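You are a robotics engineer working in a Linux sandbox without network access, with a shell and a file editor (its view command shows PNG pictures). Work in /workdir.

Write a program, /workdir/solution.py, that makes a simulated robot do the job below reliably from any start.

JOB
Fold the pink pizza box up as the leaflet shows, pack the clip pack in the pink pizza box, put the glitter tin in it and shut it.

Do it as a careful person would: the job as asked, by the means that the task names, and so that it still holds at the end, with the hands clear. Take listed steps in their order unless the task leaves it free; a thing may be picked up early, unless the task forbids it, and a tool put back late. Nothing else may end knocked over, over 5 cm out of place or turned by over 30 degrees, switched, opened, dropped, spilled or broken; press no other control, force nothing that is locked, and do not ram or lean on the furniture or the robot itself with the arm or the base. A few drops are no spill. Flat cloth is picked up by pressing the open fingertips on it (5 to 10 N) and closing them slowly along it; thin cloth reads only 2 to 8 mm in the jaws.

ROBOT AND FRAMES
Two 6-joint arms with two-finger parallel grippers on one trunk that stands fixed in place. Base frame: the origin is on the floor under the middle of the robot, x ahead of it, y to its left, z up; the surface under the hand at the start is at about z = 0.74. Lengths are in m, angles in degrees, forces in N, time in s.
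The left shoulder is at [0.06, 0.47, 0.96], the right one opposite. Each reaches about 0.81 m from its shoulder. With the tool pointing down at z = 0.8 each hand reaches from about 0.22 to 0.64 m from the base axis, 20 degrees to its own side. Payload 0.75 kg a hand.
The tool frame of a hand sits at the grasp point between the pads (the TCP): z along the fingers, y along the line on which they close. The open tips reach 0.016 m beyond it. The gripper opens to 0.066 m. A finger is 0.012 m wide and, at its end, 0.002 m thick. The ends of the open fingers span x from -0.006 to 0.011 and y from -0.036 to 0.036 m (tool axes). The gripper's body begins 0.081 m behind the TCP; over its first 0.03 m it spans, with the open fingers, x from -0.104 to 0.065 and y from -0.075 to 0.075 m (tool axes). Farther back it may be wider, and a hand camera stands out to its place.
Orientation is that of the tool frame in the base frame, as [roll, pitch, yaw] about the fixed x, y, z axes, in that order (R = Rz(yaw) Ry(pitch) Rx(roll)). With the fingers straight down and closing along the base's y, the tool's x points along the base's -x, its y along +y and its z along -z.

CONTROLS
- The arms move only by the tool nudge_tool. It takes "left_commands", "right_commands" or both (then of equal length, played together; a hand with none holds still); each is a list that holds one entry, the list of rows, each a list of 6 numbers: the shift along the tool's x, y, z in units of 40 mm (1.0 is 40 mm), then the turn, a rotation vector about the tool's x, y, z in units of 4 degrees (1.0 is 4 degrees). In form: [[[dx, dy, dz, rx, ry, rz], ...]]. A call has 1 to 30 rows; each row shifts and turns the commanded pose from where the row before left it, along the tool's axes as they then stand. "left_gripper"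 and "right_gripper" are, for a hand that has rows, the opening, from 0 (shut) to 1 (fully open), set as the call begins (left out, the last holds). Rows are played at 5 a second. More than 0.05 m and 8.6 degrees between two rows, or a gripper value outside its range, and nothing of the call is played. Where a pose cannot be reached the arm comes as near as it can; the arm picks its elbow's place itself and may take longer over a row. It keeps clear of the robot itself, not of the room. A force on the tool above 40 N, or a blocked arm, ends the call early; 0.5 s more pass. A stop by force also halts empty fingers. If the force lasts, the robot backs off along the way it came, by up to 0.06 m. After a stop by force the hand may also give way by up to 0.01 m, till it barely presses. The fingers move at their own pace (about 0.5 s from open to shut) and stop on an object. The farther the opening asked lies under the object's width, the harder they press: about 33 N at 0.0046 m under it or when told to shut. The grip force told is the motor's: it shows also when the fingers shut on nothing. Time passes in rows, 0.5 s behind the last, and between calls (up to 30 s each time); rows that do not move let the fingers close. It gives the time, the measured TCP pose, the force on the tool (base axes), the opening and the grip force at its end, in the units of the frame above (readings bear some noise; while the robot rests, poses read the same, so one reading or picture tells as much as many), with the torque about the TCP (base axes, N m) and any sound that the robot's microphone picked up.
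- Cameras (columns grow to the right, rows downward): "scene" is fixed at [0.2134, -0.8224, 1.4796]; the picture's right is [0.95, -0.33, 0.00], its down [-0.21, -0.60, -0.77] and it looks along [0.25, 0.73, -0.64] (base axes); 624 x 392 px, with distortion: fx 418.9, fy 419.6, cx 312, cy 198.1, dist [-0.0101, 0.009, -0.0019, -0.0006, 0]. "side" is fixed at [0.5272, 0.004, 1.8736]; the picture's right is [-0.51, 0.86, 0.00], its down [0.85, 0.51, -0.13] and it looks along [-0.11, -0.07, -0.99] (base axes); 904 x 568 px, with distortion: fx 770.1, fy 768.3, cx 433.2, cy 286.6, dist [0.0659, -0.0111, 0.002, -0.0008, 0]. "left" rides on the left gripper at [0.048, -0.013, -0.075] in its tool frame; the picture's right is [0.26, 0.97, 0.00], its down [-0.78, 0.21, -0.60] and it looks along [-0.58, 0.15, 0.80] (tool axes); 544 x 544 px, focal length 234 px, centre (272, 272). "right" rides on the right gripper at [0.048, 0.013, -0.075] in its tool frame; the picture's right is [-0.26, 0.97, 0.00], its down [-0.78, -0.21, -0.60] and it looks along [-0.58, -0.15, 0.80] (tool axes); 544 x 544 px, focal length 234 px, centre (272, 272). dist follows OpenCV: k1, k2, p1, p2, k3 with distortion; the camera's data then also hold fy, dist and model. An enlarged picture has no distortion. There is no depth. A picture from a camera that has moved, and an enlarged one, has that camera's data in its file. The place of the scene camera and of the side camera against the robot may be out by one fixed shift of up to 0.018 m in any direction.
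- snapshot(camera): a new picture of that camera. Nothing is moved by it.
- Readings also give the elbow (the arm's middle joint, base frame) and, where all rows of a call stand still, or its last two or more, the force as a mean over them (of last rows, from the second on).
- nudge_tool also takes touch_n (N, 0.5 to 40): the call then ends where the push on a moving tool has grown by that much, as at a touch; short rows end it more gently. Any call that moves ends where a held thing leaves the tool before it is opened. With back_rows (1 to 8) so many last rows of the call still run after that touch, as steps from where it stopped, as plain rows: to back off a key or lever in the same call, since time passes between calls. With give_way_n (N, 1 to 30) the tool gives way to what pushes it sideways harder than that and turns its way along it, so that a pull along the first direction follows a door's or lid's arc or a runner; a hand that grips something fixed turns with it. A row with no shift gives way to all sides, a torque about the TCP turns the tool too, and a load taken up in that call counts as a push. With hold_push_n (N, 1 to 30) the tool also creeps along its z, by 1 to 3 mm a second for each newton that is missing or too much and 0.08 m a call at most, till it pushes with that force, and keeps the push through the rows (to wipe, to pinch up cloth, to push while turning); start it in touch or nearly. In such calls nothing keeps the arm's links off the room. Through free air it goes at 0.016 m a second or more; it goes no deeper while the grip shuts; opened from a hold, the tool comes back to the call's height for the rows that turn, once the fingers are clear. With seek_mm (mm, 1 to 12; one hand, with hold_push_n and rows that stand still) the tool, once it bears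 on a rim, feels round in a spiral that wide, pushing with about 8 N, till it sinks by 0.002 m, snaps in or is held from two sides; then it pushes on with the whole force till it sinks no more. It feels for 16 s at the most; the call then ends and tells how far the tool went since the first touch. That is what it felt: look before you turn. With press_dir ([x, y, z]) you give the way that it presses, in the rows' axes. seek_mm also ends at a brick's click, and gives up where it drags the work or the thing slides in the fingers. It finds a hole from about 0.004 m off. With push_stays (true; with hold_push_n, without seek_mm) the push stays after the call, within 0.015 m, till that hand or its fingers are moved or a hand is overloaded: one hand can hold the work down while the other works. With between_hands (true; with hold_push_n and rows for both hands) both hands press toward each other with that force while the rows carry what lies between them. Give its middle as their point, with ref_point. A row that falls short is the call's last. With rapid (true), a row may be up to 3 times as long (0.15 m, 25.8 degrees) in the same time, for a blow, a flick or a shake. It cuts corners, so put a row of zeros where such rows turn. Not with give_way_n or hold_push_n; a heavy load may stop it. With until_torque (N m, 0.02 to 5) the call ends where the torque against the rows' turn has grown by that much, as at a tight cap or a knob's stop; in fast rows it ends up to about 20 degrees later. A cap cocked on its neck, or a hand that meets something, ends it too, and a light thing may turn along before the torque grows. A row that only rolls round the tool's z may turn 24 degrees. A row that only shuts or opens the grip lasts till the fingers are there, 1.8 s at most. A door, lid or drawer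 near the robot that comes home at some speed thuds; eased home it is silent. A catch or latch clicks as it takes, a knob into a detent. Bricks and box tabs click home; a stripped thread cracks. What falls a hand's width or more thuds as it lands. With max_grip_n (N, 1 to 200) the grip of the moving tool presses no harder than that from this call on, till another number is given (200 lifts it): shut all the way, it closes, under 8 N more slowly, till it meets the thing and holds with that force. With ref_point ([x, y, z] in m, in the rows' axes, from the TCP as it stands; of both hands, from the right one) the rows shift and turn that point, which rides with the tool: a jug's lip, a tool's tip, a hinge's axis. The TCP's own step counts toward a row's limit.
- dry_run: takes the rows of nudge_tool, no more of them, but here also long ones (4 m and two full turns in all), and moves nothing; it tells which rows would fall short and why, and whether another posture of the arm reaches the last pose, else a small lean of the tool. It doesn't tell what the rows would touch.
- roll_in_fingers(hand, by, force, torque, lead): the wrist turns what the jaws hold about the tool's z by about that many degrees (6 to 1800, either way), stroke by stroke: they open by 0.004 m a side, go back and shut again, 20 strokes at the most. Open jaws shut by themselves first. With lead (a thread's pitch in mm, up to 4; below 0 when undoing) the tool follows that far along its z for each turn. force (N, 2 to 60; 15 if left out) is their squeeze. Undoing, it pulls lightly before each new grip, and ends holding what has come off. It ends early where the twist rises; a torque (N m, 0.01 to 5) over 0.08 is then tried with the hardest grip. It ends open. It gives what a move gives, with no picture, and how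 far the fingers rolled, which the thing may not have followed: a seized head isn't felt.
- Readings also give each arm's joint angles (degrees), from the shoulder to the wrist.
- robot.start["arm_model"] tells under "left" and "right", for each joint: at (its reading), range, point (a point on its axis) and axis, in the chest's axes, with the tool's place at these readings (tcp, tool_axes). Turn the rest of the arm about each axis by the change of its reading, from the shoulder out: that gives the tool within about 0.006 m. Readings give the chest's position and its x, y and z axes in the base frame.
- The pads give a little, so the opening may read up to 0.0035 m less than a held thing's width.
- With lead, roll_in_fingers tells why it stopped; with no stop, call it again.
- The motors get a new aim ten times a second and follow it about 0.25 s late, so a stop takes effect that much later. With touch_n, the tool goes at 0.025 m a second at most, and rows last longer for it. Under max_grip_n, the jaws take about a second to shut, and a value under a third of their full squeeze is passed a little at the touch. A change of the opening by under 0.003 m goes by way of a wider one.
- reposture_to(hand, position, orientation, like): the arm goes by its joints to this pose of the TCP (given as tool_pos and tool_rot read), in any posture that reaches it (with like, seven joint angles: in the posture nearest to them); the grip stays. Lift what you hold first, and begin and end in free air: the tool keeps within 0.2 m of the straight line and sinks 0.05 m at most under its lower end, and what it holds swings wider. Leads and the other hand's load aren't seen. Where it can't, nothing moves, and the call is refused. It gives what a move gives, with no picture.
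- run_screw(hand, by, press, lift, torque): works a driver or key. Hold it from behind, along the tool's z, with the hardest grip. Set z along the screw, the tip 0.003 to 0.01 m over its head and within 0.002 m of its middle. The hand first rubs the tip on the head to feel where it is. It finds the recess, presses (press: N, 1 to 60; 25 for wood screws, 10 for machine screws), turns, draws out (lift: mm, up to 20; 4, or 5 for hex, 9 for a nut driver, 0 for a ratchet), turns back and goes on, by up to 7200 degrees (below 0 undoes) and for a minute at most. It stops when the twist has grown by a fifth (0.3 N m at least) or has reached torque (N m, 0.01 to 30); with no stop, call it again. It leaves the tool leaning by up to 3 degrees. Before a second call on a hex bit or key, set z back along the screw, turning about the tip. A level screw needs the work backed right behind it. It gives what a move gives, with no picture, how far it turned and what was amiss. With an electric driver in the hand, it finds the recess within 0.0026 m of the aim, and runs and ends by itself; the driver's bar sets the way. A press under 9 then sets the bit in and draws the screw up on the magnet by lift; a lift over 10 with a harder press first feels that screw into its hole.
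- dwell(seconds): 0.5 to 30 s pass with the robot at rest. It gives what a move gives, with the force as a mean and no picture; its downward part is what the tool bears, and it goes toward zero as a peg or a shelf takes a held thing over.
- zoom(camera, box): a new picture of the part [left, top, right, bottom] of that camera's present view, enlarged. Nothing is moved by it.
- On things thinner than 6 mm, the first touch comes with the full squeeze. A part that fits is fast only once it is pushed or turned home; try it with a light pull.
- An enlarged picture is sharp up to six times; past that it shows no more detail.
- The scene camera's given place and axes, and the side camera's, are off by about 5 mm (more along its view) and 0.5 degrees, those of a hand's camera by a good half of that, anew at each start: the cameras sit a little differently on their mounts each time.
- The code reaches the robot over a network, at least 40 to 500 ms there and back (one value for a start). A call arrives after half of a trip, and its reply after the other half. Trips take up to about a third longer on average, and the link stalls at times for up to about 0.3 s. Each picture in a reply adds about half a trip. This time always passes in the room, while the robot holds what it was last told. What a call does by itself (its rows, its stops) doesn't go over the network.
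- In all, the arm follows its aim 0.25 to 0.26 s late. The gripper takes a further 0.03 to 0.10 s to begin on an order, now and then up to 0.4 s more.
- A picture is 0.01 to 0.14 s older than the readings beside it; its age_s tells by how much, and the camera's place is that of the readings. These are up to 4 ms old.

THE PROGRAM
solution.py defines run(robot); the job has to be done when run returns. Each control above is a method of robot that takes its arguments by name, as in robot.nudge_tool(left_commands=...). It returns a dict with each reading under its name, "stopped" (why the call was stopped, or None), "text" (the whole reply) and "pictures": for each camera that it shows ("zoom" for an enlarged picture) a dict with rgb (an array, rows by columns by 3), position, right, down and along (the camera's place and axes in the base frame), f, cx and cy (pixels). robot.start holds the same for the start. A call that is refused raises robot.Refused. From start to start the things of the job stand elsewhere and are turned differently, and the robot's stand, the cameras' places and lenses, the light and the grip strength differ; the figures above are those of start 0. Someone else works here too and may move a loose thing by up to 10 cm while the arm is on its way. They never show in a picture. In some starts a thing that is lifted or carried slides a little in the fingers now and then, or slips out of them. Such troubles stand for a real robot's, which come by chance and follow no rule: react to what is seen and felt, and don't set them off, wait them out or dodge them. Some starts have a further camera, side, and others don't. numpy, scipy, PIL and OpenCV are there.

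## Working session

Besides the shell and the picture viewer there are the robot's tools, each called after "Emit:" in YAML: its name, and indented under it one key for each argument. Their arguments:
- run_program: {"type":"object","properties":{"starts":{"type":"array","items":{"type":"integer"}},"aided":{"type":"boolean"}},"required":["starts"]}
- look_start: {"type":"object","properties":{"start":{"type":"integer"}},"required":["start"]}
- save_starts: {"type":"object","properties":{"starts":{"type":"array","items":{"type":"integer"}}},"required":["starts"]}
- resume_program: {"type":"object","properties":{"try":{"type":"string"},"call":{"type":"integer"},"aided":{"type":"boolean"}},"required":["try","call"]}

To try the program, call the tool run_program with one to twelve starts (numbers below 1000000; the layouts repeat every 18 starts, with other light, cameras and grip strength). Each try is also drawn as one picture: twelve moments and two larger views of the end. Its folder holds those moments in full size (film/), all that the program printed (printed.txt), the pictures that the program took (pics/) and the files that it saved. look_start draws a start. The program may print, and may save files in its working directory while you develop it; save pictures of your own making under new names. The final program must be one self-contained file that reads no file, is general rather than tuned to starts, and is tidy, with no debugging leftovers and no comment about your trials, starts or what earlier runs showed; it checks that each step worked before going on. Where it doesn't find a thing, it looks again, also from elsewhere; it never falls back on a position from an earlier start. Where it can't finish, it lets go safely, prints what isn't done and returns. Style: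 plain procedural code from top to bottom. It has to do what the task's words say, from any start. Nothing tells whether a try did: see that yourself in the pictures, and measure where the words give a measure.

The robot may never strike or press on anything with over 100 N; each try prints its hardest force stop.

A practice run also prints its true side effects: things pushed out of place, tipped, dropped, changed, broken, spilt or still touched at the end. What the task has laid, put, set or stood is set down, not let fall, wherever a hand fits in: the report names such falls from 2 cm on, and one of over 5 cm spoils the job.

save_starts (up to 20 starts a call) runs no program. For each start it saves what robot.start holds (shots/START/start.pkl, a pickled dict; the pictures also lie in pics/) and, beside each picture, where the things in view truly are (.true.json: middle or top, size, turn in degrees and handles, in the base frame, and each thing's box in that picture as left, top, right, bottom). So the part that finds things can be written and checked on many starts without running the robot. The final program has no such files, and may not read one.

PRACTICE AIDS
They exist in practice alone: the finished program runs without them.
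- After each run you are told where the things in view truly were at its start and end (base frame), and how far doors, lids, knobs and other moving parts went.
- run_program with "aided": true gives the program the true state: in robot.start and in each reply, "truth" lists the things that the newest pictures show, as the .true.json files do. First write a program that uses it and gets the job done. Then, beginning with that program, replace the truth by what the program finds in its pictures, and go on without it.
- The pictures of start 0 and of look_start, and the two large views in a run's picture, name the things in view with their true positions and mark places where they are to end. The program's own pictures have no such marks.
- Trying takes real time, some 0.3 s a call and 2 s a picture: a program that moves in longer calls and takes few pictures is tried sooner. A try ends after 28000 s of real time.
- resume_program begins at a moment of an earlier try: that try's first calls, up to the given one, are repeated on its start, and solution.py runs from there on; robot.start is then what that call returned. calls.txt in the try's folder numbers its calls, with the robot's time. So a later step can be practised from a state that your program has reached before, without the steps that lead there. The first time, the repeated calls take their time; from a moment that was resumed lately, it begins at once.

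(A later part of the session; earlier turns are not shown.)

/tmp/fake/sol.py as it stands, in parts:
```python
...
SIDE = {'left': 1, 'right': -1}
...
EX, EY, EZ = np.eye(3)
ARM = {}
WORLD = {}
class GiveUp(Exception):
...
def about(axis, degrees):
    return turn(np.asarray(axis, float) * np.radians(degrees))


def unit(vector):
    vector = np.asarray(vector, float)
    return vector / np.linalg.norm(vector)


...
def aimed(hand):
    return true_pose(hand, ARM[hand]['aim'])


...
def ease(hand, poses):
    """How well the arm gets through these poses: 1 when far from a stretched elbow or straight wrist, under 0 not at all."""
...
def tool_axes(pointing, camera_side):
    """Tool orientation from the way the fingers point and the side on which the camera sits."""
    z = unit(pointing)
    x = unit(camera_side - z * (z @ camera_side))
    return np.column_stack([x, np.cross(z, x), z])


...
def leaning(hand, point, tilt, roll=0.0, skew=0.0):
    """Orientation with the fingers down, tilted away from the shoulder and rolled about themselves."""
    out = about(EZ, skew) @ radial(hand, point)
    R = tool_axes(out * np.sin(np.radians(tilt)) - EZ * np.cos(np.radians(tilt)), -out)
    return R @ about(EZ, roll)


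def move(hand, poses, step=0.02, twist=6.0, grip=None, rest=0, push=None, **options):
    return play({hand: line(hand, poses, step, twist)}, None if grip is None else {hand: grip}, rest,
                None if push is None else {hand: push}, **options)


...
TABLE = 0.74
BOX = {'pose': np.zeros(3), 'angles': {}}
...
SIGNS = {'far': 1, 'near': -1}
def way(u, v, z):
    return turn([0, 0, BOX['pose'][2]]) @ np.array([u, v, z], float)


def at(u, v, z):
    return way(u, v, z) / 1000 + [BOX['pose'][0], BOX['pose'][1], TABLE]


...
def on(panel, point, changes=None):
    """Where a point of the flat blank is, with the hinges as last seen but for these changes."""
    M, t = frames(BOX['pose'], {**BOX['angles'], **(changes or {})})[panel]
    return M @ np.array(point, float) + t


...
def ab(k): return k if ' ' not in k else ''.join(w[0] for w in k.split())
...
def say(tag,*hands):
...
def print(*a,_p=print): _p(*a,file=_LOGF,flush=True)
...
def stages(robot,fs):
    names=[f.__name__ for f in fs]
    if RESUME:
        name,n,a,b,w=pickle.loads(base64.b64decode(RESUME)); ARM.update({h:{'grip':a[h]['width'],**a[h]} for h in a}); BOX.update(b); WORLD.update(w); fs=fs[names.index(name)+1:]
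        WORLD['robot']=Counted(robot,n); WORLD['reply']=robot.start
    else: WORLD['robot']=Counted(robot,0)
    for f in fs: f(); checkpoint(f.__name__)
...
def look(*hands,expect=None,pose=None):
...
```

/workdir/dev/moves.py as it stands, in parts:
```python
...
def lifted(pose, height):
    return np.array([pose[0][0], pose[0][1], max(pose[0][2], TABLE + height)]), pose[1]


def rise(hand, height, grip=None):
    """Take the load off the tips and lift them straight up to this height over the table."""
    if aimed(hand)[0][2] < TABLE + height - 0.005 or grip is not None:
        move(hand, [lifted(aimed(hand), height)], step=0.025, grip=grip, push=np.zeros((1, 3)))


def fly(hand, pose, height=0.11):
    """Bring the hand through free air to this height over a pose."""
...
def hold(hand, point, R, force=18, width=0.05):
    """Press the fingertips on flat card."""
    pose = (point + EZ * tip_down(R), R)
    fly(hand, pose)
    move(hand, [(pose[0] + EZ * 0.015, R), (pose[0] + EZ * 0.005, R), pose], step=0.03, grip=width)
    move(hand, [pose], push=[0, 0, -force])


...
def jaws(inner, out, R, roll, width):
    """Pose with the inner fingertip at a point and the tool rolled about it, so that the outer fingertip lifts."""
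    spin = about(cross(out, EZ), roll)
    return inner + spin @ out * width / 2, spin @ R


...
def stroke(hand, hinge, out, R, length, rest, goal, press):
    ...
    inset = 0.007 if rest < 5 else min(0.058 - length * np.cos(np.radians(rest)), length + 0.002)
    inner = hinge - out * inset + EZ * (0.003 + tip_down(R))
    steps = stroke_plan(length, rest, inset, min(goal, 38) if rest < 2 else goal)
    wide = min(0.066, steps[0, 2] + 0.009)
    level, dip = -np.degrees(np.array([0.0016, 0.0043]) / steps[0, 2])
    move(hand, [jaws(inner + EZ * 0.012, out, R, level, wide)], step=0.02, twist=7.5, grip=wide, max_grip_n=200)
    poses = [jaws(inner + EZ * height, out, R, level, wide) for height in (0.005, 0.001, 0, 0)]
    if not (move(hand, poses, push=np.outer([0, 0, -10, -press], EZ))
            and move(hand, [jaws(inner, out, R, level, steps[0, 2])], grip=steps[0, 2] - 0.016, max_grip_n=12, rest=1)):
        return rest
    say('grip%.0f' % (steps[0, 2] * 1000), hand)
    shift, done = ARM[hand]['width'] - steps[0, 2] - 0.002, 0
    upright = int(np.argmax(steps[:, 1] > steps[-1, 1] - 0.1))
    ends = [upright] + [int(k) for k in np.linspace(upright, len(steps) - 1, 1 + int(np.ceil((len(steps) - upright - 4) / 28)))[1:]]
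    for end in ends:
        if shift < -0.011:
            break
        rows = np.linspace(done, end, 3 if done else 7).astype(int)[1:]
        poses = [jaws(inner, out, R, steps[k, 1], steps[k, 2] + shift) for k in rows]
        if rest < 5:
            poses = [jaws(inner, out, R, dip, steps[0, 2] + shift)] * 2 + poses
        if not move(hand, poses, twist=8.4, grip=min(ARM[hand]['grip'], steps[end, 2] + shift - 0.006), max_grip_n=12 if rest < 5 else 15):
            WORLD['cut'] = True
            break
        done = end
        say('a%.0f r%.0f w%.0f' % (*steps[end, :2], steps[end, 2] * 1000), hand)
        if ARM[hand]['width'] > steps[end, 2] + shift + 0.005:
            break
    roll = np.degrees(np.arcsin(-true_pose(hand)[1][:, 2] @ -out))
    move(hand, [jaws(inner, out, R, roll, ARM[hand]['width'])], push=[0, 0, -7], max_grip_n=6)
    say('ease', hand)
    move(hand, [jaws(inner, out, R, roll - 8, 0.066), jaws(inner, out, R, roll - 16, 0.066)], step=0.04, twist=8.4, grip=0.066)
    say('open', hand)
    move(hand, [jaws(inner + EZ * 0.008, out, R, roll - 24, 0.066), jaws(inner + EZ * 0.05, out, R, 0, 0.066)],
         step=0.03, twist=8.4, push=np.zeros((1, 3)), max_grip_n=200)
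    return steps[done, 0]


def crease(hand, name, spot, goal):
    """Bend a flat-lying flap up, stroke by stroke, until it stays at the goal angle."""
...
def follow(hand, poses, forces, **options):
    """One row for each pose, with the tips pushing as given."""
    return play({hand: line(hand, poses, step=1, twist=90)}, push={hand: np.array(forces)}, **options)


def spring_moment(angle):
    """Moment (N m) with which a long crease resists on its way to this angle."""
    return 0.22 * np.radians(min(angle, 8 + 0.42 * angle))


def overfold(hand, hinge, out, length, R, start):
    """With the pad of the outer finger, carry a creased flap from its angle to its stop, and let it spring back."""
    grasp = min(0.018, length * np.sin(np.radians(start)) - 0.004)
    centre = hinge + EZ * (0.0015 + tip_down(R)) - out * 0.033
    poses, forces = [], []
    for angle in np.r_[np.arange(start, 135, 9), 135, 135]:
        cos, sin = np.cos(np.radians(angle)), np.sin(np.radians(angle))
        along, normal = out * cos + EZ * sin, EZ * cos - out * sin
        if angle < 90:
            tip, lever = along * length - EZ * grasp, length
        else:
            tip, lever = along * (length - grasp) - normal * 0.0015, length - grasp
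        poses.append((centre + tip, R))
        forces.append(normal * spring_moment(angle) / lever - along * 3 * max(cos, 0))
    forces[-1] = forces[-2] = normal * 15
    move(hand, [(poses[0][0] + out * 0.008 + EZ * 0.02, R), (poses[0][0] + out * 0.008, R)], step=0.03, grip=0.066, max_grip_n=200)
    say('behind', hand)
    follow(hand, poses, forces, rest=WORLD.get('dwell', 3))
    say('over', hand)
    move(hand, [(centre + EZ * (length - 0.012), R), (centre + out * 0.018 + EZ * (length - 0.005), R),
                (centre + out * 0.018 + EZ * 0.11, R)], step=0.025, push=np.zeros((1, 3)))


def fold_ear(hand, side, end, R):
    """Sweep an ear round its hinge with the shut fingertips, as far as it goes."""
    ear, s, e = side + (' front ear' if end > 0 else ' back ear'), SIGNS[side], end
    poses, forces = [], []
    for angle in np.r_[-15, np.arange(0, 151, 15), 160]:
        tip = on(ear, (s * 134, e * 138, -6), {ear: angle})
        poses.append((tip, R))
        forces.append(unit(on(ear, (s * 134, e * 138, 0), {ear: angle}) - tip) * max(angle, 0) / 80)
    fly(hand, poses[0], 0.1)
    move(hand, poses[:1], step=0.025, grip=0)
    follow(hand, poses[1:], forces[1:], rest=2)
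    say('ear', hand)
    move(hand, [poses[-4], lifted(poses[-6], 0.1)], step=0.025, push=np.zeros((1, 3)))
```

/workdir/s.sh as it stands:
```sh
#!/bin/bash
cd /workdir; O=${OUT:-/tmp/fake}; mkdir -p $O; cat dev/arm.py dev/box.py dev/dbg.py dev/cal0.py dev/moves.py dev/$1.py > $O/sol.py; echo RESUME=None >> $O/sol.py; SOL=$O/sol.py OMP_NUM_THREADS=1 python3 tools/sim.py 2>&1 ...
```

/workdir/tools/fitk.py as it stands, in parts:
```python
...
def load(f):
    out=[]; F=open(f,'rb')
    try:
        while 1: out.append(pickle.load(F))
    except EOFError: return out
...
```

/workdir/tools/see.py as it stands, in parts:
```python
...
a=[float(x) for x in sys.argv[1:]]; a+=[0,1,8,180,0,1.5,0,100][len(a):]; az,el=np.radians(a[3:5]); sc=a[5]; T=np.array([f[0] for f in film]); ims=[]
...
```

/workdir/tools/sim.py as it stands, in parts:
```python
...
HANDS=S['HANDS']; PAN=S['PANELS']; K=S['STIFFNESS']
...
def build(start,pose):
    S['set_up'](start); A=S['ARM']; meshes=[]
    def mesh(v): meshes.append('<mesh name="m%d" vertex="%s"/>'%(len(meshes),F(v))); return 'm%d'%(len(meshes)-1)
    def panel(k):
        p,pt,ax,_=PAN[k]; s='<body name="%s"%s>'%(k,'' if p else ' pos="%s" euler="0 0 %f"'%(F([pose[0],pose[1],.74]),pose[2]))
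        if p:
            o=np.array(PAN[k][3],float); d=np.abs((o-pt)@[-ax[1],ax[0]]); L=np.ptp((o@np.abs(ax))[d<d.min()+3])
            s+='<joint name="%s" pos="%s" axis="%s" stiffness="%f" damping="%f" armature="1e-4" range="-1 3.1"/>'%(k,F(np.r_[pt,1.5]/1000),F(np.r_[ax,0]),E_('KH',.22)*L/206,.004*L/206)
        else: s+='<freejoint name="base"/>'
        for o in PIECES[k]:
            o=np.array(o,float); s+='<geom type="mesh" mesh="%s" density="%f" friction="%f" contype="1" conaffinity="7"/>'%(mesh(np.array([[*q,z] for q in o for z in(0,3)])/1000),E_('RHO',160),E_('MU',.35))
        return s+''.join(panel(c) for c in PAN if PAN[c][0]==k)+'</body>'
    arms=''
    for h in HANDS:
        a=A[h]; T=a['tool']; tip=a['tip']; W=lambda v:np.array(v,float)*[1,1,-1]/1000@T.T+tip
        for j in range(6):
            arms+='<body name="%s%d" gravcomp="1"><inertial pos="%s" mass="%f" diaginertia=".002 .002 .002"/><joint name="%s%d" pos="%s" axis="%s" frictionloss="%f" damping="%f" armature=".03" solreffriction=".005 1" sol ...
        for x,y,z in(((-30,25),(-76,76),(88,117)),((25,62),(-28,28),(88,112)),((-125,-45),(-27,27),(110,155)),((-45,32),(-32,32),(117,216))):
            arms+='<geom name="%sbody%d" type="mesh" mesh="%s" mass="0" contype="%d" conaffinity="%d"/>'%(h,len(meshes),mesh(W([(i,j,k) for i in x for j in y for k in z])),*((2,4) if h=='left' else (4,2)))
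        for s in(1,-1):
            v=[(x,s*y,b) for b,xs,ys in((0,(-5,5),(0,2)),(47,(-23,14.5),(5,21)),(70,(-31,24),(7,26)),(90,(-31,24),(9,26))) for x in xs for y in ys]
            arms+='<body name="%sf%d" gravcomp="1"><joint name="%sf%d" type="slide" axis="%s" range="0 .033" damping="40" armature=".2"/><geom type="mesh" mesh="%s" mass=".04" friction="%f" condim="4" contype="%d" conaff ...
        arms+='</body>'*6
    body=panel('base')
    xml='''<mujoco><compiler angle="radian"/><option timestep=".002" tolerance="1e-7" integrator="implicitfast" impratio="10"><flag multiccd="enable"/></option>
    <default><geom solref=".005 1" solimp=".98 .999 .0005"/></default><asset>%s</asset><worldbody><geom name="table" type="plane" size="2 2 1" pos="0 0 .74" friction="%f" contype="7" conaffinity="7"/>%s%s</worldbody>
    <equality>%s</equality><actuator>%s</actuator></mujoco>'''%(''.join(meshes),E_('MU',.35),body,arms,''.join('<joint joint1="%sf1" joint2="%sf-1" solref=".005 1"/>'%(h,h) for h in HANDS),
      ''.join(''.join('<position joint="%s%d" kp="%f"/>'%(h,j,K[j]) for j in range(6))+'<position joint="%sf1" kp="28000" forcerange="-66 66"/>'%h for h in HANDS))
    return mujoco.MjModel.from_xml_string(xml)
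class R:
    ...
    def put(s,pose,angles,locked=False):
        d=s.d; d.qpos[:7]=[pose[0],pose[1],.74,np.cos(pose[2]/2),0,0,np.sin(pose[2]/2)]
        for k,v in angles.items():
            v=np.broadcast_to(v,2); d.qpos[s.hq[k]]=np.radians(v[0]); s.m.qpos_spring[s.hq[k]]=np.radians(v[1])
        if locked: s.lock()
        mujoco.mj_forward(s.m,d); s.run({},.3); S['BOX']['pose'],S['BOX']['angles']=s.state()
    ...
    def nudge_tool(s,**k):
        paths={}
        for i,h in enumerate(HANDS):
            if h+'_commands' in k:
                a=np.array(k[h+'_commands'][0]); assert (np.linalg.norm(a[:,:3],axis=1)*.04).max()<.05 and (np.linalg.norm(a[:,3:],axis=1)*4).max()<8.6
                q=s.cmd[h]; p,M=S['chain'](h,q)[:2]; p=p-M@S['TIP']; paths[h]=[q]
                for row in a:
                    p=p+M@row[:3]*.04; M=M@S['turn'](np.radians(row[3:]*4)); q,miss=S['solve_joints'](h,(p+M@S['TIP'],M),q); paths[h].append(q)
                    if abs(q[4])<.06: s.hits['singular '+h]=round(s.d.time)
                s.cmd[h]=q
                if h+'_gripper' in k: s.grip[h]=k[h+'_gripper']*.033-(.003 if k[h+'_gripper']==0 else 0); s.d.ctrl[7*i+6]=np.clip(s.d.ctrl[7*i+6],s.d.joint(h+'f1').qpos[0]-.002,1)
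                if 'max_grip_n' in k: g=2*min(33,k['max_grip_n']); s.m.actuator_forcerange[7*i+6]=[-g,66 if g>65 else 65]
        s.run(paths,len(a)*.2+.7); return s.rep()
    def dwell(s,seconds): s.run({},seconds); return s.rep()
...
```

```bash
cd /workdir && sed -i 's/ impratio="10"/ cone="elliptic" impratio="10"/' tools/sim.py && python3 - <<'E'
s=open('dev/moves.py').read()
i=s.index('def spring_moment')
s=s[:i]
s=s.replace("""    shift, done = ARM[hand]['width'] - steps[0, 2] - 0.002, 0
""","""    shift, done = ARM[hand]['width'] - steps[0, 2] - 0.002, 0
    if rest > 12:
        shift = max(shift, -0.005)
""")
s=s.replace("grip=steps[0, 2] - 0.016, max_grip_n=12, rest=1","grip=steps[0, 2] - (0.016 if rest < 12 else 0.008), max_grip_n=12, rest=1")
s=s.replace("[jaws(inner, out, R, roll - 8, 0.066), jaws(inner, out, R, roll - 16, 0.066)]","[jaws(inner, out, R, roll * part, 0.066) for part in (0.8, 0.6)]").replace("R, roll - 24, 0.066)","R, roll * 0.4, 0.066)")
s+='''def spring_moment(angle):
    """Moment (N m) with which a long crease resists on its way to this angle."""
    return 0.22 * np.radians(min(angle, 8 + 0.42 * angle))


def against(point, normal, R, depth):
    """Pose at which the shut fingers touch a point from behind the normal, this far up from their tips."""
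    n = R.T @ normal
    n[2] = 0
    n = unit(n)
    reach = abs(n[1]) * (0.002 + 0.41 * depth) + abs(n[0]) * (0.005 + (0.2 if n[0] > 0 else 0.38) * depth)
    return point + R @ (EZ * depth - n * reach), R


def easiest(hand, choices):
    """Of several lists of poses, each with a cost, the one that suits the arm best."""
    scores = [ease(hand, poses[::max(1, len(poses) // 4)] + poses[-1:]) - cost for poses, cost in choices]
    print('easiest', hand, np.argmax(scores), '%.2f' % max(scores))
    if max(scores) < -1:
        raise GiveUp('the %s hand cannot reach the box' % hand)
    return choices[int(np.argmax(scores))][0]


def pin(hand, u, v, force=20):
    """Hold the blank still with the open fingertips, the hand leaning out of the other one's way."""
    point = at(u, v, 3)
    choices = []
    for tilt in (25, 35, 45):
        for skew in (0, 25, -25):
            R = leaning(hand, point, tilt, 0, skew)
            choices.append(([(point, R)], abs(skew - SIDE[hand] * -25) / 200 + abs(tilt - 35) / 100))
    hold(hand, point, easiest(hand, choices)[0][1], force, 0.066)


def fold_ear(hand, side, end):
    """Sweep an ear round its hinge with the shut fingertips."""
    ear, s = side + (' front ear' if end > 0 else ' back ear'), SIGNS[side]
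    angles = np.r_[BOX['angles'].get(ear, 0) - 22, np.linspace(BOX['angles'].get(ear, 0), 140, 11)]
    edge = [on(ear, (s * 149, end * 138, 0), {ear: angle}) for angle in angles]
    normals = [unit(on(ear, (s * 149, end * 138, 1), {ear: angle}) - point) for angle, point in zip(angles, edge)]
    choices = []
    for tilt in (0, 8, 16, 24, 32, 40):
        for skew in (0, 35, -35):
            R = leaning(hand, edge[5], tilt, 0, skew)
            choices.append(([against(point, normal, R, 0.022) for point, normal in zip(edge, normals)], tilt / 60))
    poses = easiest(hand, choices)
    fly(hand, poses[0], 0.08)
    move(hand, poses[:1], step=0.025, grip=0)
    follow(hand, poses[1:], [normal * angle / 80 for angle, normal in zip(angles, normals)][1:], rest=1)
    say(ab(ear), hand)
    move(hand, [poses[-3], lifted(poses[-5], 0.09)], step=0.025, push=np.zeros((1, 3)))


def wall_point(distance, front, bend):
    """Point on the outside of the inner wall, and its inward normal, with the front wall and the roll at these angles."""
    angles = {'front': front, 'top': bend / 2, 'inner': bend / 2}
    point = on('inner', (0, 162.4 + distance, 0), angles)
    return point, unit(on('inner', (0, 162.4 + distance, 1), angles) - point)


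def raise_front(hand):
    """Lift the front wall by the raised edge of the inner wall, and let it spring back."""
    bend = BOX['angles']['top'] + BOX['angles']['inner']
    edge = on('inner', (0, 209.5, 0))
    states = [(0, bend), (6, 22), (14, 32), (24, 40), (35, 46), (46, 52), (57, 58), (68, 64), (78, 72), (86, 82), (90, 92)]
    choices = []
    for skew in (0, 15, -15, 30):
        out = about(EZ, skew) @ way(0, -1, 0)
        R = tool_axes(out - EZ, out)
        poses = [against(edge, way(0, -1, 0), R, min(0.012, (edge[2] - TABLE - 0.002) * 0.85))]
        poses.insert(0, (poses[0][0] + way(0, 0.012, 0), R))
        poses += [(wall_point(35, front, max(bend, roll))[0] - wall_point(35, front, roll)[1] * 0.004, R) for front, roll in states[1:]]
        choices.append((poses, abs(skew) / 100))
    poses = easiest(hand, choices)
    forces = [np.zeros(3)] + [unit(way(0, -front - 15, 75 - front)) * spring_moment(front) / 0.06 for front, _ in states[1:]]
    fly(hand, poses[0], 0.06)
    move(hand, poses[:1], step=0.02, grip=0, rest=1)
    say('under', hand)
    follow(hand, poses[1:], forces, rest=1)
    say('raised', hand)
    back = poses[-7][0] + way(0, 0.03, 0.03), poses[0][1]
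    move(hand, [poses[-3], poses[-5], back], step=0.025, push=np.zeros((1, 3)))


def roll_front(hand):
    """With the leading finger push the inner wall over and down, while the trailing one holds the front wall upright."""
    inward, width = way(0, -1, 0), 0.046
    front, bend = BOX['angles']['front'], BOX['angles']['top'] + BOX['angles']['inner']
    states = np.linspace((front, bend), (90, 95), 7)
    choices = []
    for side in (1, -1):
        for tilt in (0, 0.15, 0.3, 0.45):
            R = tool_axes(way(tilt, 0, -1), way(side, 0, 0))
            poses = [jaws(wall_point(35, *state)[0], -inward, R, -28, width + 0.002) for state in states]
            poses.insert(0, (poses[0][0] - inward * 0.015, poses[0][1]))
            poses += [jaws(at(0, 108, 32), inward, R, roll, width) for roll in (21, 14, 7, 0)]
            poses.append(jaws(at(0, 108, 30), inward, R, 0, 0.01))
            choices.append((poses, tilt))
    poses = easiest(hand, choices)
    fly(hand, poses[0], 0.1)
    move(hand, poses[:1], step=0.02, grip=width)
    follow(hand, poses[1:8], [inward * force for force in np.linspace(0, 3, 7)])
    say('over', hand)
    follow(hand, poses[8:-1], [inward * 5 - EZ * 3] * 4)
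    say('down', hand)
    move(hand, poses[-1:], step=0.009, grip=0.002, max_grip_n=25, push=inward * 7, rest=3)
    say('shut', hand)
    move(hand, poses[-1:], grip=0.024, max_grip_n=200, push=np.zeros((1, 3)), rest=1)
    say('open', hand)
    rise(hand, 0.11)
'''
open('dev/moves.py','w').write(s)
E
cat > dev/s2.py <<'E'
def place(): WORLD['robot'].r.put([.37,-.13,0],{'far':74,'near':74,'far front ear':68,'near front ear':68,'inner':14})
def front():
    pin('right',0,-40); say('pin','right')
    raise_front('left'); look('left'); say('seen','left')
    roll_front('left')
def run(robot): stages(robot,[begin,place,front])
E
cat > dev/s3.py <<'E'
def place(): WORLD['robot'].r.put([.37,-.13,0],{'far':74,'near':74})
def ears():
    pin('right',0,-40); say('pin','right')
    for s in('far','near'): fold_ear('left',s,1); look('left'); say('seen','left')
def run(robot): stages(robot,[begin,place,ears])
E
(OUT=/tmp/f2 ./s.sh s3 > /tmp/o3 &  ./s.sh s2; wait; cat /tmp/o3)
```

```text
Traceback (most recent call last):
  File "solution.py", line 753, in roll_front
  File "solution.py", line 647, in follow
    def spring_moment(angle):
                           ^^
  File "solution.py", line 205, in line
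    raise GiveUp('the %s hand cannot reach %s' % (hand, np.round(p2, 3)))
GiveUp: the left hand cannot reach [ 0.4 -0.   0.8]
CP begin 2
CP place 2
easiest right 4 1.00
pin     t10 r -1,-40,6 e-1,0,-1 F-2,-1,24 w66.0 far=74 ffe=68 inner=14 near=74 nfe=68 B370,-129,0
easiest left 0 1.00
under   t14 l 5,219,12 e5,-1,11 F-19,14,35 w-3.4  B370,-129,0
raised  t17 l -7,62,57 e-7,-4,-2 F-8,11,6 w-3.4 top=4.9 B370,-130,0
seen    t19 l 2,193,100 e1,1,1 F10,-9,-4 w-3.4  B370,-130,0
easiest left 4 1.00
over    t25 l -7,82,41 e-7,-6,-1 F-11,15,3 w46.0  B370,-130,0
 sim t=25 calls=12 real 6s {'table x leftbody2': 13}
 end top=5 inner=14 far=74 ffe=68 near=74 nfe=68
CP begin 2
CP place 2
easiest right 4 1.00
pin     t10 r -1,-40,6 e-1,0,-1 F-2,-1,24 w66.0 far=74 near=74 B370,-129,0
easiest left 9 0.60
ffe     t16 l 90,84,23 e3,4,-4 F-18,25,4 w-3.4 far=70 ffe=149 B370,-130,-0
seen    t18 l 92,118,95 e2,0,5 F12,-15,-1 w-3.4 far=74 ffe=80 B370,-130,-0
easiest left 0 1.00
nfe     t24 l -69,96,32 e13,9,0 F-15,42,8 w-3.4 near=78 nfe=108 B379,-144,1
seen    t25 l -91,139,94 e0,-1,4 F7,-17,-1 w-3.4 near=74 nfe=55 B379,-144,1
CP ears 13
 sim t=25 calls=13 real 8s {'leftbody2 x rightbody8': 23}
 end far=74 ffe=79 near=74 nfe=55
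```

```bash
cd /workdir && sed -i "s/-(.003 if k\[h+'_gripper'\]==0 else 0)//" tools/sim.py && python3 - <<'E'
s=open('dev/moves.py').read()
s=s.replace('''def easiest(hand, choices):
    """Of several lists of poses, each with a cost, the one that suits the arm best."""
    scores = [ease(hand, poses[::max(1, len(poses) // 4)] + poses[-1:]) - cost for poses, cost in choices]
    print('easiest', hand, np.argmax(scores), '%.2f' % max(scores))
    if max(scores) < -1:
        raise GiveUp('the %s hand cannot reach the box' % hand)
    return choices[int(np.argmax(scores))][0]
''','''# Balls that cover the gripper's body, cameras and wrist: x, y, z from the fingertips and radius, in mm.
BULK = np.array([[0, 60, -102, 27], [0, -60, -102, 27], [0, 0, -90, 38], [42, 0, -100, 28], [-65, 0, -132, 33],
                 [-103, 0, -132, 33], [-5, 0, -160, 48], [0, 0, -216, 48], [0, 0, -45, 36]]) / 1000


def balls(pose):
    return BULK[:, :3] @ pose[1].T + pose[0]


def room(hand, pose):
    """The least gap between the hand's body and the other hand, the table or the robot's stand."""
    mine, radii = balls(pose), BULK[:, 3]
    other = balls(aimed(HANDS[hand == 'left']))
    between = np.linalg.norm(mine[:, None] - other, axis=2) - radii[:, None] - radii
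    stand = np.maximum(mine[:, 0] - 0.156, mine[:, 2] - 0.9) - radii
    return min(between.min() - 0.015, stand.min(), (mine[:-1, 2] - radii[:-1]).min() - TABLE)


def easiest(hand, choices):
    """Of several lists of poses, each with a cost, the one that suits the arm best."""
    best, chosen = -1.0, None
    for poses, cost in sorted(choices, key=lambda choice: choice[1]):
        some = poses[::max(1, len(poses) // 4)] + poses[-1:]
        score = min(1, min(room(hand, pose) for pose in poses) / 0.015) - cost
        if score > best:
            score = min(score, ease(hand, some) - cost)
        if score > best:
            best, chosen = score, poses
    if chosen is None:
        raise GiveUp('the %s hand cannot reach the box' % hand)
    print('easiest', hand, [c[0] is chosen for c in choices].index(True), '%.2f' % best)
    return chosen
''')
s=s.replace("""            R = leaning(hand, edge[5], tilt, 0, skew)
            choices.append(([against(point, normal, R, 0.022) for point, normal in zip(edge, normals)], tilt / 60))
""","""            for roll in (0, 60, -60, 120, -120):
                R = leaning(hand, edge[5], tilt, roll, skew)
                choices.append(([against(point, normal, R, 0.022) for point, normal in zip(edge, normals)], tilt / 60))
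""")
s=s.replace("R = tool_axes(out - EZ, out)","R = tool_axes(out - EZ * 1.1, -out)")
open('dev/moves.py','w').write(s)
E
(OUT=/tmp/f2 ./s.sh s3 > /tmp/o3 &  ./s.sh s2; wait; cat /tmp/o3)
```

```text
CP begin 2
CP place 2
easiest right 4 1.00
pin     t10 r -1,-40,6 e-1,0,-1 F-2,-1,24 w66.0 far=74 ffe=68 inner=14 near=74 nfe=68 B370,-129,0
easiest left 0 1.00
under   t15 l 0,221,3 e0,-1,3 F-11,10,16 w0.1  B370,-129,0
raised  t18 l 2,65,62 e2,-1,2 F-9,15,8 w-0.0 far=82 ffe=89 front=85 inner=45 near=82 nfe=89 top=48 B370,-130,-0
seen    t20 l 1,192,100 e1,1,1 F10,-9,-4 w0.0 far=73 ffe=70 front=43 inner=18 near=73 nfe=70 top=20 B370,-130,-0
easiest left 2 -0.05
over    t25 l 1,87,48 e1,-1,6 F-12,25,13 w46.5 far=82 ffe=104 front=92 inner=43 near=82 nfe=104 top=43 B370,-130,-0
down    t27 l 2,84,36 e2,-1,4 F-13,33,10 w46.4 far=86 ffe=94 front=91 inner=63 near=86 nfe=94 top=55 B370,-130,-0
shut    t29 l 2,102,35 e2,-1,5 F11,-15,-2 w8.6 far=90 ffe=90 inner=91 near=90 nfe=90 top=90 B370,-131,-0
open    t30 l 3,101,36 e3,-2,6 F9,-17,-2 w24.0 front=89 B370,-131,-0
CP front 16
 sim t=31 calls=16 real 9s {'click': 27}
 end front=89 top=89 inner=90 far=90 ffe=90 near=90 nfe=90
CP begin 2
CP place 2
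easiest right 4 1.00
pin     t10 r -1,-40,6 e-1,0,-1 F-2,-1,24 w66.0 far=74 near=74 B370,-129,0
easiest left 45 0.60
ffe     t16 l 90,84,23 e4,4,-4 F-18,25,4 w0.0 far=70 ffe=149 B370,-130,-0
seen    t18 l 92,118,95 e2,0,5 F12,-15,-1 w0.0 far=74 ffe=80 B370,-130,-0
easiest left 7 0.51
nfe     t25 l -89,84,28 e-5,-0,-4 F-10,26,3 w-0.0 near=70 nfe=146 B370,-130,-0
seen    t27 l -83,121,94 e0,-1,4 F7,-16,-1 w-0.0 near=74 nfe=77 B370,-130,0
CP ears 13
 sim t=27 calls=13 real 10s {}
 end far=74 ffe=80 near=74 nfe=77
```

```bash
cd /workdir
python3 - <<'E'
import json,glob,cv2,numpy as np
for n in range(18):
    T={}
    for f in glob.glob(f'shots/{n}/pics/*.true.json'):
        for t in json.load(open(f))['things']:
            if not t['name'].startswith('pink pizza box '): T[t['name']]=t
    print(n,'; '.join('%s %s'%(k[:14],np.round((v.get('centre') or v.get('top'))[:2],2).tolist()) for k,v in T.items() if k not in('clip pack','glitter tin')))
E
cat tools/maps.py | head -30; ls view
```

```text
0 pink pizza box [0.44, -0.09]; goods tray [0.43, 0.31]
1 pink pizza box [0.29, -0.1]; goods tray [0.41, 0.27]; box leaflet [0.68, -0.1]
2 pink pizza box [0.37, -0.1]; goods tray [0.35, 0.28]
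3 pink pizza box [0.47, -0.13]
4 pink pizza box [0.38, -0.16]; goods tray [0.38, 0.21]
5 pink pizza box [0.36, -0.1]; goods tray [0.5, 0.23]
6 pink pizza box [0.31, -0.08]; goods tray [0.39, 0.31]
7 pink pizza box [0.3, -0.18]; goods tray [0.31, 0.18]
8 pink pizza box [0.28, -0.07]; goods tray [0.35, 0.31]; box leaflet [0.64, -0.06]
9 pink pizza box [0.34, -0.16]; goods tray [0.48, 0.2]
10 pink pizza box [0.34, -0.06]; goods tray [0.36, 0.28]
11 pink pizza box [0.31, -0.15]; box leaflet [0.64, -0.3]; goods tray [0.34, 0.23]
12 pink pizza box [0.38, -0.13]
13 pink pizza box [0.32, -0.18]; goods tray [0.39, 0.18]
14 pink pizza box [0.34, -0.1]; goods tray [0.47, 0.21]
15 pink pizza box [0.42, -0.1]; goods tray [0.42, 0.29]
16 pink pizza box [0.26, -0.04]; goods tray [0.43, 0.27]; box leaflet [0.7, -0.14]
17 pink pizza box [0.39, -0.08]; goods tray [0.39, 0.28]
import sys; sys.path.insert(0,'tools')
from rect import *; from mont import mont
import pickle
S=0.33
xs=1.0-np.arange(int(1000*S))/1000/S; ys=0.6-np.arange(int(1300*S))/1000/S
P=np.zeros((len(xs),len(ys),3)); P[...,0]=xs[:,None]; P[...,1]=ys[None]; P[...,2]=0.74
ims=[]
for s in range(18):
    d=pickle.load(open(f'shots/{s}/start.pkl','rb'))
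    out=np.zeros(P.shape,np.uint8)
    for cam in ['scene','side']:
        p=d['pictures'][cam]; m=project(p,P).astype(np.float32)
        im=cv2.remap(p['rgb'][:,:,::-1].copy(),m[...,0],m[...,1],cv2.INTER_LINEAR)
        ok=(im.max(2)>95)|(out.max(2)<im.max(2)); out[ok]=im[ok]
    px=lambda x,y:(int((0.6-y)*1000*S),int((1-x)*1000*S))
    for y in (.47,-.47): cv2.circle(out,px(.06,y),int(570*S),(0,255,255),1); cv2.circle(out,px(.06,y),3,(0,255,255),-1)
    cv2.line(out,px(.17,.6),px(.17,-.6),(255,255,0),1)
    cv2.putText(out,str(s),(10,30),0,1,(0,255,255),2); ims.append(out)
cv2.imwrite('view/a.png',mont(ims,5,390))
log=pickle.load(open(f'runs/005_start17/log.pkl','rb'))
print([l for l in log[3]['r']['text'].split('\n') if l.startswith('left')]); print(log[3]['r']['stopped'])
a.png
b.png
blank_raw.png
calib.pkl
sceneA.png
sceneB.png
sideA.png
sideB.png
```

```bash
cd /workdir && python3 tools/maps.py >/dev/null 2>&1; cp view/a.png view/maps.png
python3 - <<'E'
s=open('dev/moves.py').read()
s=s.replace("def fold_ear(hand, side, end):","def fold_ear(hand, side, end, goal):").replace("BOX['angles'].get(ear, 0), 140, 11)","BOX['angles'].get(ear, 0), goal, 11)")
s+='''

def grasp_front(hand):
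    """Take the finished front wall between the fingers, as a handle."""
    choices = [([(at(u, 103.2, 30), tool_axes(way(tilt, 0, -1), way(side, 0, 0)))], tilt + abs(u) / 200)
               for u in (0, -30) for tilt in (0, 0.15, 0.3, 0.45) for side in (1, -1)]
    pose = easiest(hand, choices)[0]
    fly(hand, pose, 0.09)
    move(hand, [(pose[0] - pose[1][:, 2] * 0.035, pose[1]), pose], step=0.015, grip=0.04, max_grip_n=200)
    move(hand, [pose], grip=0, max_grip_n=25, rest=2)
    move(hand, [pose], push=[0, 0, -8])
    say('grasp', hand)


def let_go(hand, width, height):
    pose = aimed(hand)
    move(hand, [pose], grip=width, max_grip_n=200, push=np.zeros((1, 3)))
    move(hand, [(pose[0] - pose[1][:, 2] * 0.035, pose[1])])
    rise(hand, height)


def raise_back(hand):
    """Lift the lid and the back wall by the end of a wing, which turns between the fingertips."""
    states = [(0, 0), (6, 2), (14, 5), (24, 8), (34, 11), (44, 14), (54, 17), (64, 20), (74, 23), (84, 26)]
    choices = []
    for name in ('near', 'far'):
        poses = []
        for back, lid in states:
            point = on(name + ' wing', (SIGNS[name] * 123, -322, 1.5), {'back': back, 'lid': lid})
            poses.append((point, about(way(-1, 0, 0), (back + lid) * 0.42) @ tool_axes(-EZ, way(0, -1, 0))))
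        choices.append((poses, 0.1 * (name == 'far')))
    poses = easiest(hand, choices)
    fly(hand, poses[0], 0.08)
    move(hand, poses[:1], step=0.015, grip=0.03, max_grip_n=200)
    move(hand, poses[:1], grip=0, max_grip_n=10, rest=3)
    say('wing', hand)
    pulls = [unit(pose[0] - at(0, -106.5, 0)) * [0, 1, 1] * k * 0.3 for k, pose in enumerate(poses)]
    follow(hand, poses[1:], pulls[1:], rest=1)
    say('up', hand)
    follow(hand, poses[-2:2:-1], np.zeros((len(poses) - 4, 3)))
    say('back', hand)
    let_go(hand, 0.03, 0.2)


def lid_point(distance, back, lid):
    angles = {'back': back, 'lid': lid}
    point = on('lid', (0, -155.8 - distance, 0), angles)
    return point, unit(on('lid', (0, -155.8 - distance, 1), angles) - point)


def shut_lid(hand, other):
    """Push the lid over from behind, and press it down."""
    back, lid = BOX['angles']['back'], BOX['angles']['lid']
    states = [(180, b, l, 50) for b, l in np.linspace((back, lid), (50, 25), 4)] + WORLD['states']
    choices = []
    for skew in (0, -20, -40):
        out = about(EZ, skew) @ way(0, 1, 0)
        poses = [(lid_point(d, b, l)[0] - lid_point(d, b, l)[1] * 0.004, tool_axes(out * np.tan(np.radians(tilt)) - EZ, out))
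                 for d, b, l, tilt in states]
        poses.insert(0, (lid_point(215, back, lid)[0] - EZ * 0.03, poses[0][1]))
        choices.append((poses[:WORLD['hand over'] + 1], -skew / 100))
        choices[-1][0].append(poses[WORLD['hand over'] + 1])
        WORLD[id(choices[-1][0])] = poses
    poses = WORLD[id(easiest(hand, choices))]
    k = WORLD['hand over']
    start = (poses[0][0] - way(0, 0.03, 0), poses[0][1])
    fly(hand, start, 0.2)
    move(hand, [start] + poses[:k + 1], step=0.03, grip=0, max_grip_n=200)
    say('lid up', hand)
    let_go(other, 0.03, 0.1)
    point = at(0, 260, 150)
    move(other, [(at(0, 200, 120), leaning(other, point, 30))], step=0.03, twist=8)
    for pose in poses[k + 1:]:
        move(hand, [pose], step=0.015)
        say('lid', hand)
    move(hand, [pose], push=[0, 0, -15], rest=2)
    say('press', hand)
    rise(hand, 0.12)
    say('free', hand)
'''
open('dev/moves.py','w').write(s)
E
sed -i "s/fold_ear('left',s,1)/fold_ear('left',s,1,130)/" dev/s3.py
cat > dev/s4.py <<'E'
import os
FR={k:(90,44) for k in('front','top','inner')}; FR.update({'far':(90,74),'near':(90,74),'far front ear':(90,70),'near front ear':(90,70)})
def place():
    w=float(os.environ.get('WING',90))
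    WORLD['robot'].r.put([.40,-.13,0],{**FR,'far back ear':87,'near back ear':87,'far wing':w,'near wing':w,'flap':float(os.environ.get('FLAP',94))},True)
def back():
    grasp_front('left'); raise_back('right'); look(); say('seen')
    WORLD['states']=[(150,58,27,50),(110,68,28,50),(70,78,30,50),(60,88,32,45),(60,91,45,35),(60,90,60,25),(70,90,72,20),(90,90,82,20),(110,90,90,20)]; WORLD['hand over']=8
    shut_lid('right','left'); WORLD['robot'].dwell(seconds=2)
def run(robot): stages(robot,[begin,place,back])
E
cat > dev/s5.py <<'E'
FR={k:(90,44) for k in('front','top','inner')}; FR.update({'far':(90,74),'near':(90,74),'far front ear':(90,70),'near front ear':(90,70)})
def place(): WORLD['robot'].r.put([.40,-.13,0],FR,True)
def ears():
    grasp_front('left')
    for s in('far','near'): fold_ear('right',s,-1,165); look('left'); say('seen','left')
    crease('right','far wing',-270,87)
def run(robot): stages(robot,[begin,place,ears])
E
(OUT=/tmp/f2 ./s.sh s5 > /tmp/o3 &  ./s.sh s4; wait; cat /tmp/o3)
```

```text
Traceback (most recent call last):
  File "solution.py", line 871, in back
  File "solution.py", line 817, in raise_back
  File "solution.py", line 693, in easiest
    def run(robot): stages(robot,[begin,place,far_side,near_side,near_wing,flap])
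            ^^^^^^^^^^^^^^^^^^^^^^^^^^^^^^^^^^^^^^^^^^^^^^^^^^^^^^^
GiveUp: the right hand cannot reach the box
CP begin 2
CP place 2
easiest left 2 0.85
grasp   t12 l -0,105,25 e-0,2,-5 F-17,27,12 w8.6 far=90 fbe=87 ffe=90 fw=90 flap=94 front=89 inner=90 near=90 nbe=87 nfe=90 nw=90 top=91 B400,-128,-0
 sim t=12 calls=6 real 3s {}
 end front=89 top=91 inner=90 flap=94 far=90 ffe=90 fbe=87 fw=90 near=90 nfe=90 nbe=87 nw=90
CP begin 2
CP place 2
easiest left 2 0.85
grasp   t12 l -0,105,25 e-0,1,-5 F-16,26,12 w8.6 far=90 ffe=90 front=89 inner=90 near=90 nfe=90 top=91 B400,-128,-0
easiest right 0 1.00
fbe     t18 r 79,-79,27 e3,-5,-0 F-16,-12,5 w0.1 fbe=154 B403,-127,1
seen    t20 l -0,103,22 e1,3,-8 F-10,16,10 w8.4 fbe=83 B402,-127,1
easiest right 3 1.00
nbe     t27 r -80,-74,26 e-2,-1,-1 F-6,-8,6 w-0.1 nbe=163 B401,-126,0
seen    t29 l -1,103,20 e1,3,-10 F-6,10,9 w8.4 nbe=87 B400,-126,-0
far wing 0.15 1 0.85
SEEN    t34 r 91,-271,54 e-6,-0,-6 F-15,-3,3 w0.0  B400,-126,-0
grip48  t38 r 114,-270,3 e-0,-0,-1 F15,3,22 w48.3 fw=2.0 B400,-126,-0
a38 r33 w47 t40 r 112,-270,15 e3,-0,-2 F19,4,15 w37.7 fw=38 B400,-126,-0
ease    t41 r 108,-271,16 e2,-1,1 F15,3,1 w36.7  B398,-126,-1
open    t42 r 122,-271,15 e1,-1,-1 F-12,-3,13 w65.7 fw=14 B399,-126,-1
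SEEN    t43 r 126,-270,53 e-1,-1,-2 F-16,-4,2 w66.0  B399,-126,-0
grip58  t47 r 108,-270,3 e-0,-0,-1 F15,3,22 w58.1 fw=16 B399,-126,-0
a71 r40 w49 t49 r 98,-271,18 e1,-1,-2 F11,2,24 w40.9 fw=58 B396,-126,-2
ease    t50 r 98,-271,18 e3,-1,0 F2,-1,7 w41.0  B396,-126,-2
open    t51 r 109,-273,17 e-1,-3,-1 F-14,-5,15 w65.8 fw=25 B396,-126,-2
SEEN    t53 r 113,-271,53 e-1,-1,-2 F-15,-4,3 w66.0  B398,-126,-1
grip58  t56 r 105,-271,3 e-0,-1,-1 F15,3,22 w57.1 fw=28 B398,-126,-0
a88 r40 w43 t58 r 93,-272,16 e1,-2,-2 F11,2,23 w34.2 fw=76 B394,-125,-2
a108 r40 w31 t59 r 92,-272,16 e5,-2,2 F9,1,26 w29.0 fw=77 B393,-125,-3
a128 r40 w17 t60 r 90,-272,17 e8,-2,7 F8,1,32 w26.3 fw=82 B393,-125,-3
ease    t61 r 90,-272,15 e3,-2,2 F2,-0,-2 w29.1 fw=80 B393,-125,-3
open    t63 r 107,-275,18 e1,-5,-0 F-12,-5,14 w65.7 fw=39 B394,-125,-2
SEEN    t64 r 109,-272,53 e-0,-1,-2 F-15,-4,3 w66.0  B397,-125,-0
grip58  t68 r 97,-270,2 e-3,0,-2 F11,3,25 w50.4 fw=51 B398,-126,-0
a100 r40 w40 t69 r 84,-269,14 e-1,1,-2 F7,2,27 w29.1 fw=115 B398,-126,0
a127 r40 w22 t71 r 79,-269,8 e1,1,-2 F10,3,24 w11.6 fw=150 B398,-126,-0
a155 r40 w12 t72 r 80,-269,10 e6,1,3 F11,3,25 w6.9 fw=148 B398,-126,-0
ease    t73 r 79,-270,10 e6,0,3 F10,3,10 w7.4  B398,-126,-0
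open    t74 r 103,-275,18 e1,-5,-0 F-10,-5,12 w65.6 fw=82 B397,-125,-0
SEEN    t75 r 104,-271,53 e-0,-1,-2 F-15,-4,3 w66.0  B397,-125,-0
grip50  t79 r 76,-270,2 e-2,-0,-1 F12,3,24 w45.3 fw=85 B397,-125,-0
a117 r40 w43 t81 r 68,-269,15 e-0,1,-2 F7,2,26 w31.9 fw=131 B398,-125,-0
a137 r40 w30 t82 r 64,-269,11 e1,1,-2 F9,2,24 w19.3 fw=153 B398,-125,-0
a157 r40 w19 t83 r 60,-270,7 e1,0,-2 F10,2,23 w8.5 fw=168 B397,-125,-0
a177 r40 w4 t84 r 58,-270,6 e5,0,2 F10,2,26 w5.4 fw=171 B397,-125,-1
ease    t85 r 58,-270,9 e3,0,3 F-2,-1,-1 w5.6 fw=167 B396,-125,-1
open    t87 r 87,-274,18 e4,-4,-0 F-2,-3,8 w65.5 fw=91 B396,-125,-1
SEEN    t88 r 87,-271,53 e-0,-1,-1 F-14,-4,3 w66.0  B396,-125,-0
CP ears 57
 sim t=88 calls=57 real 42s {}
 end front=89 top=90 inner=90 far=90 ffe=90 fbe=82 fw=91 near=90 nfe=90 nbe=87
```

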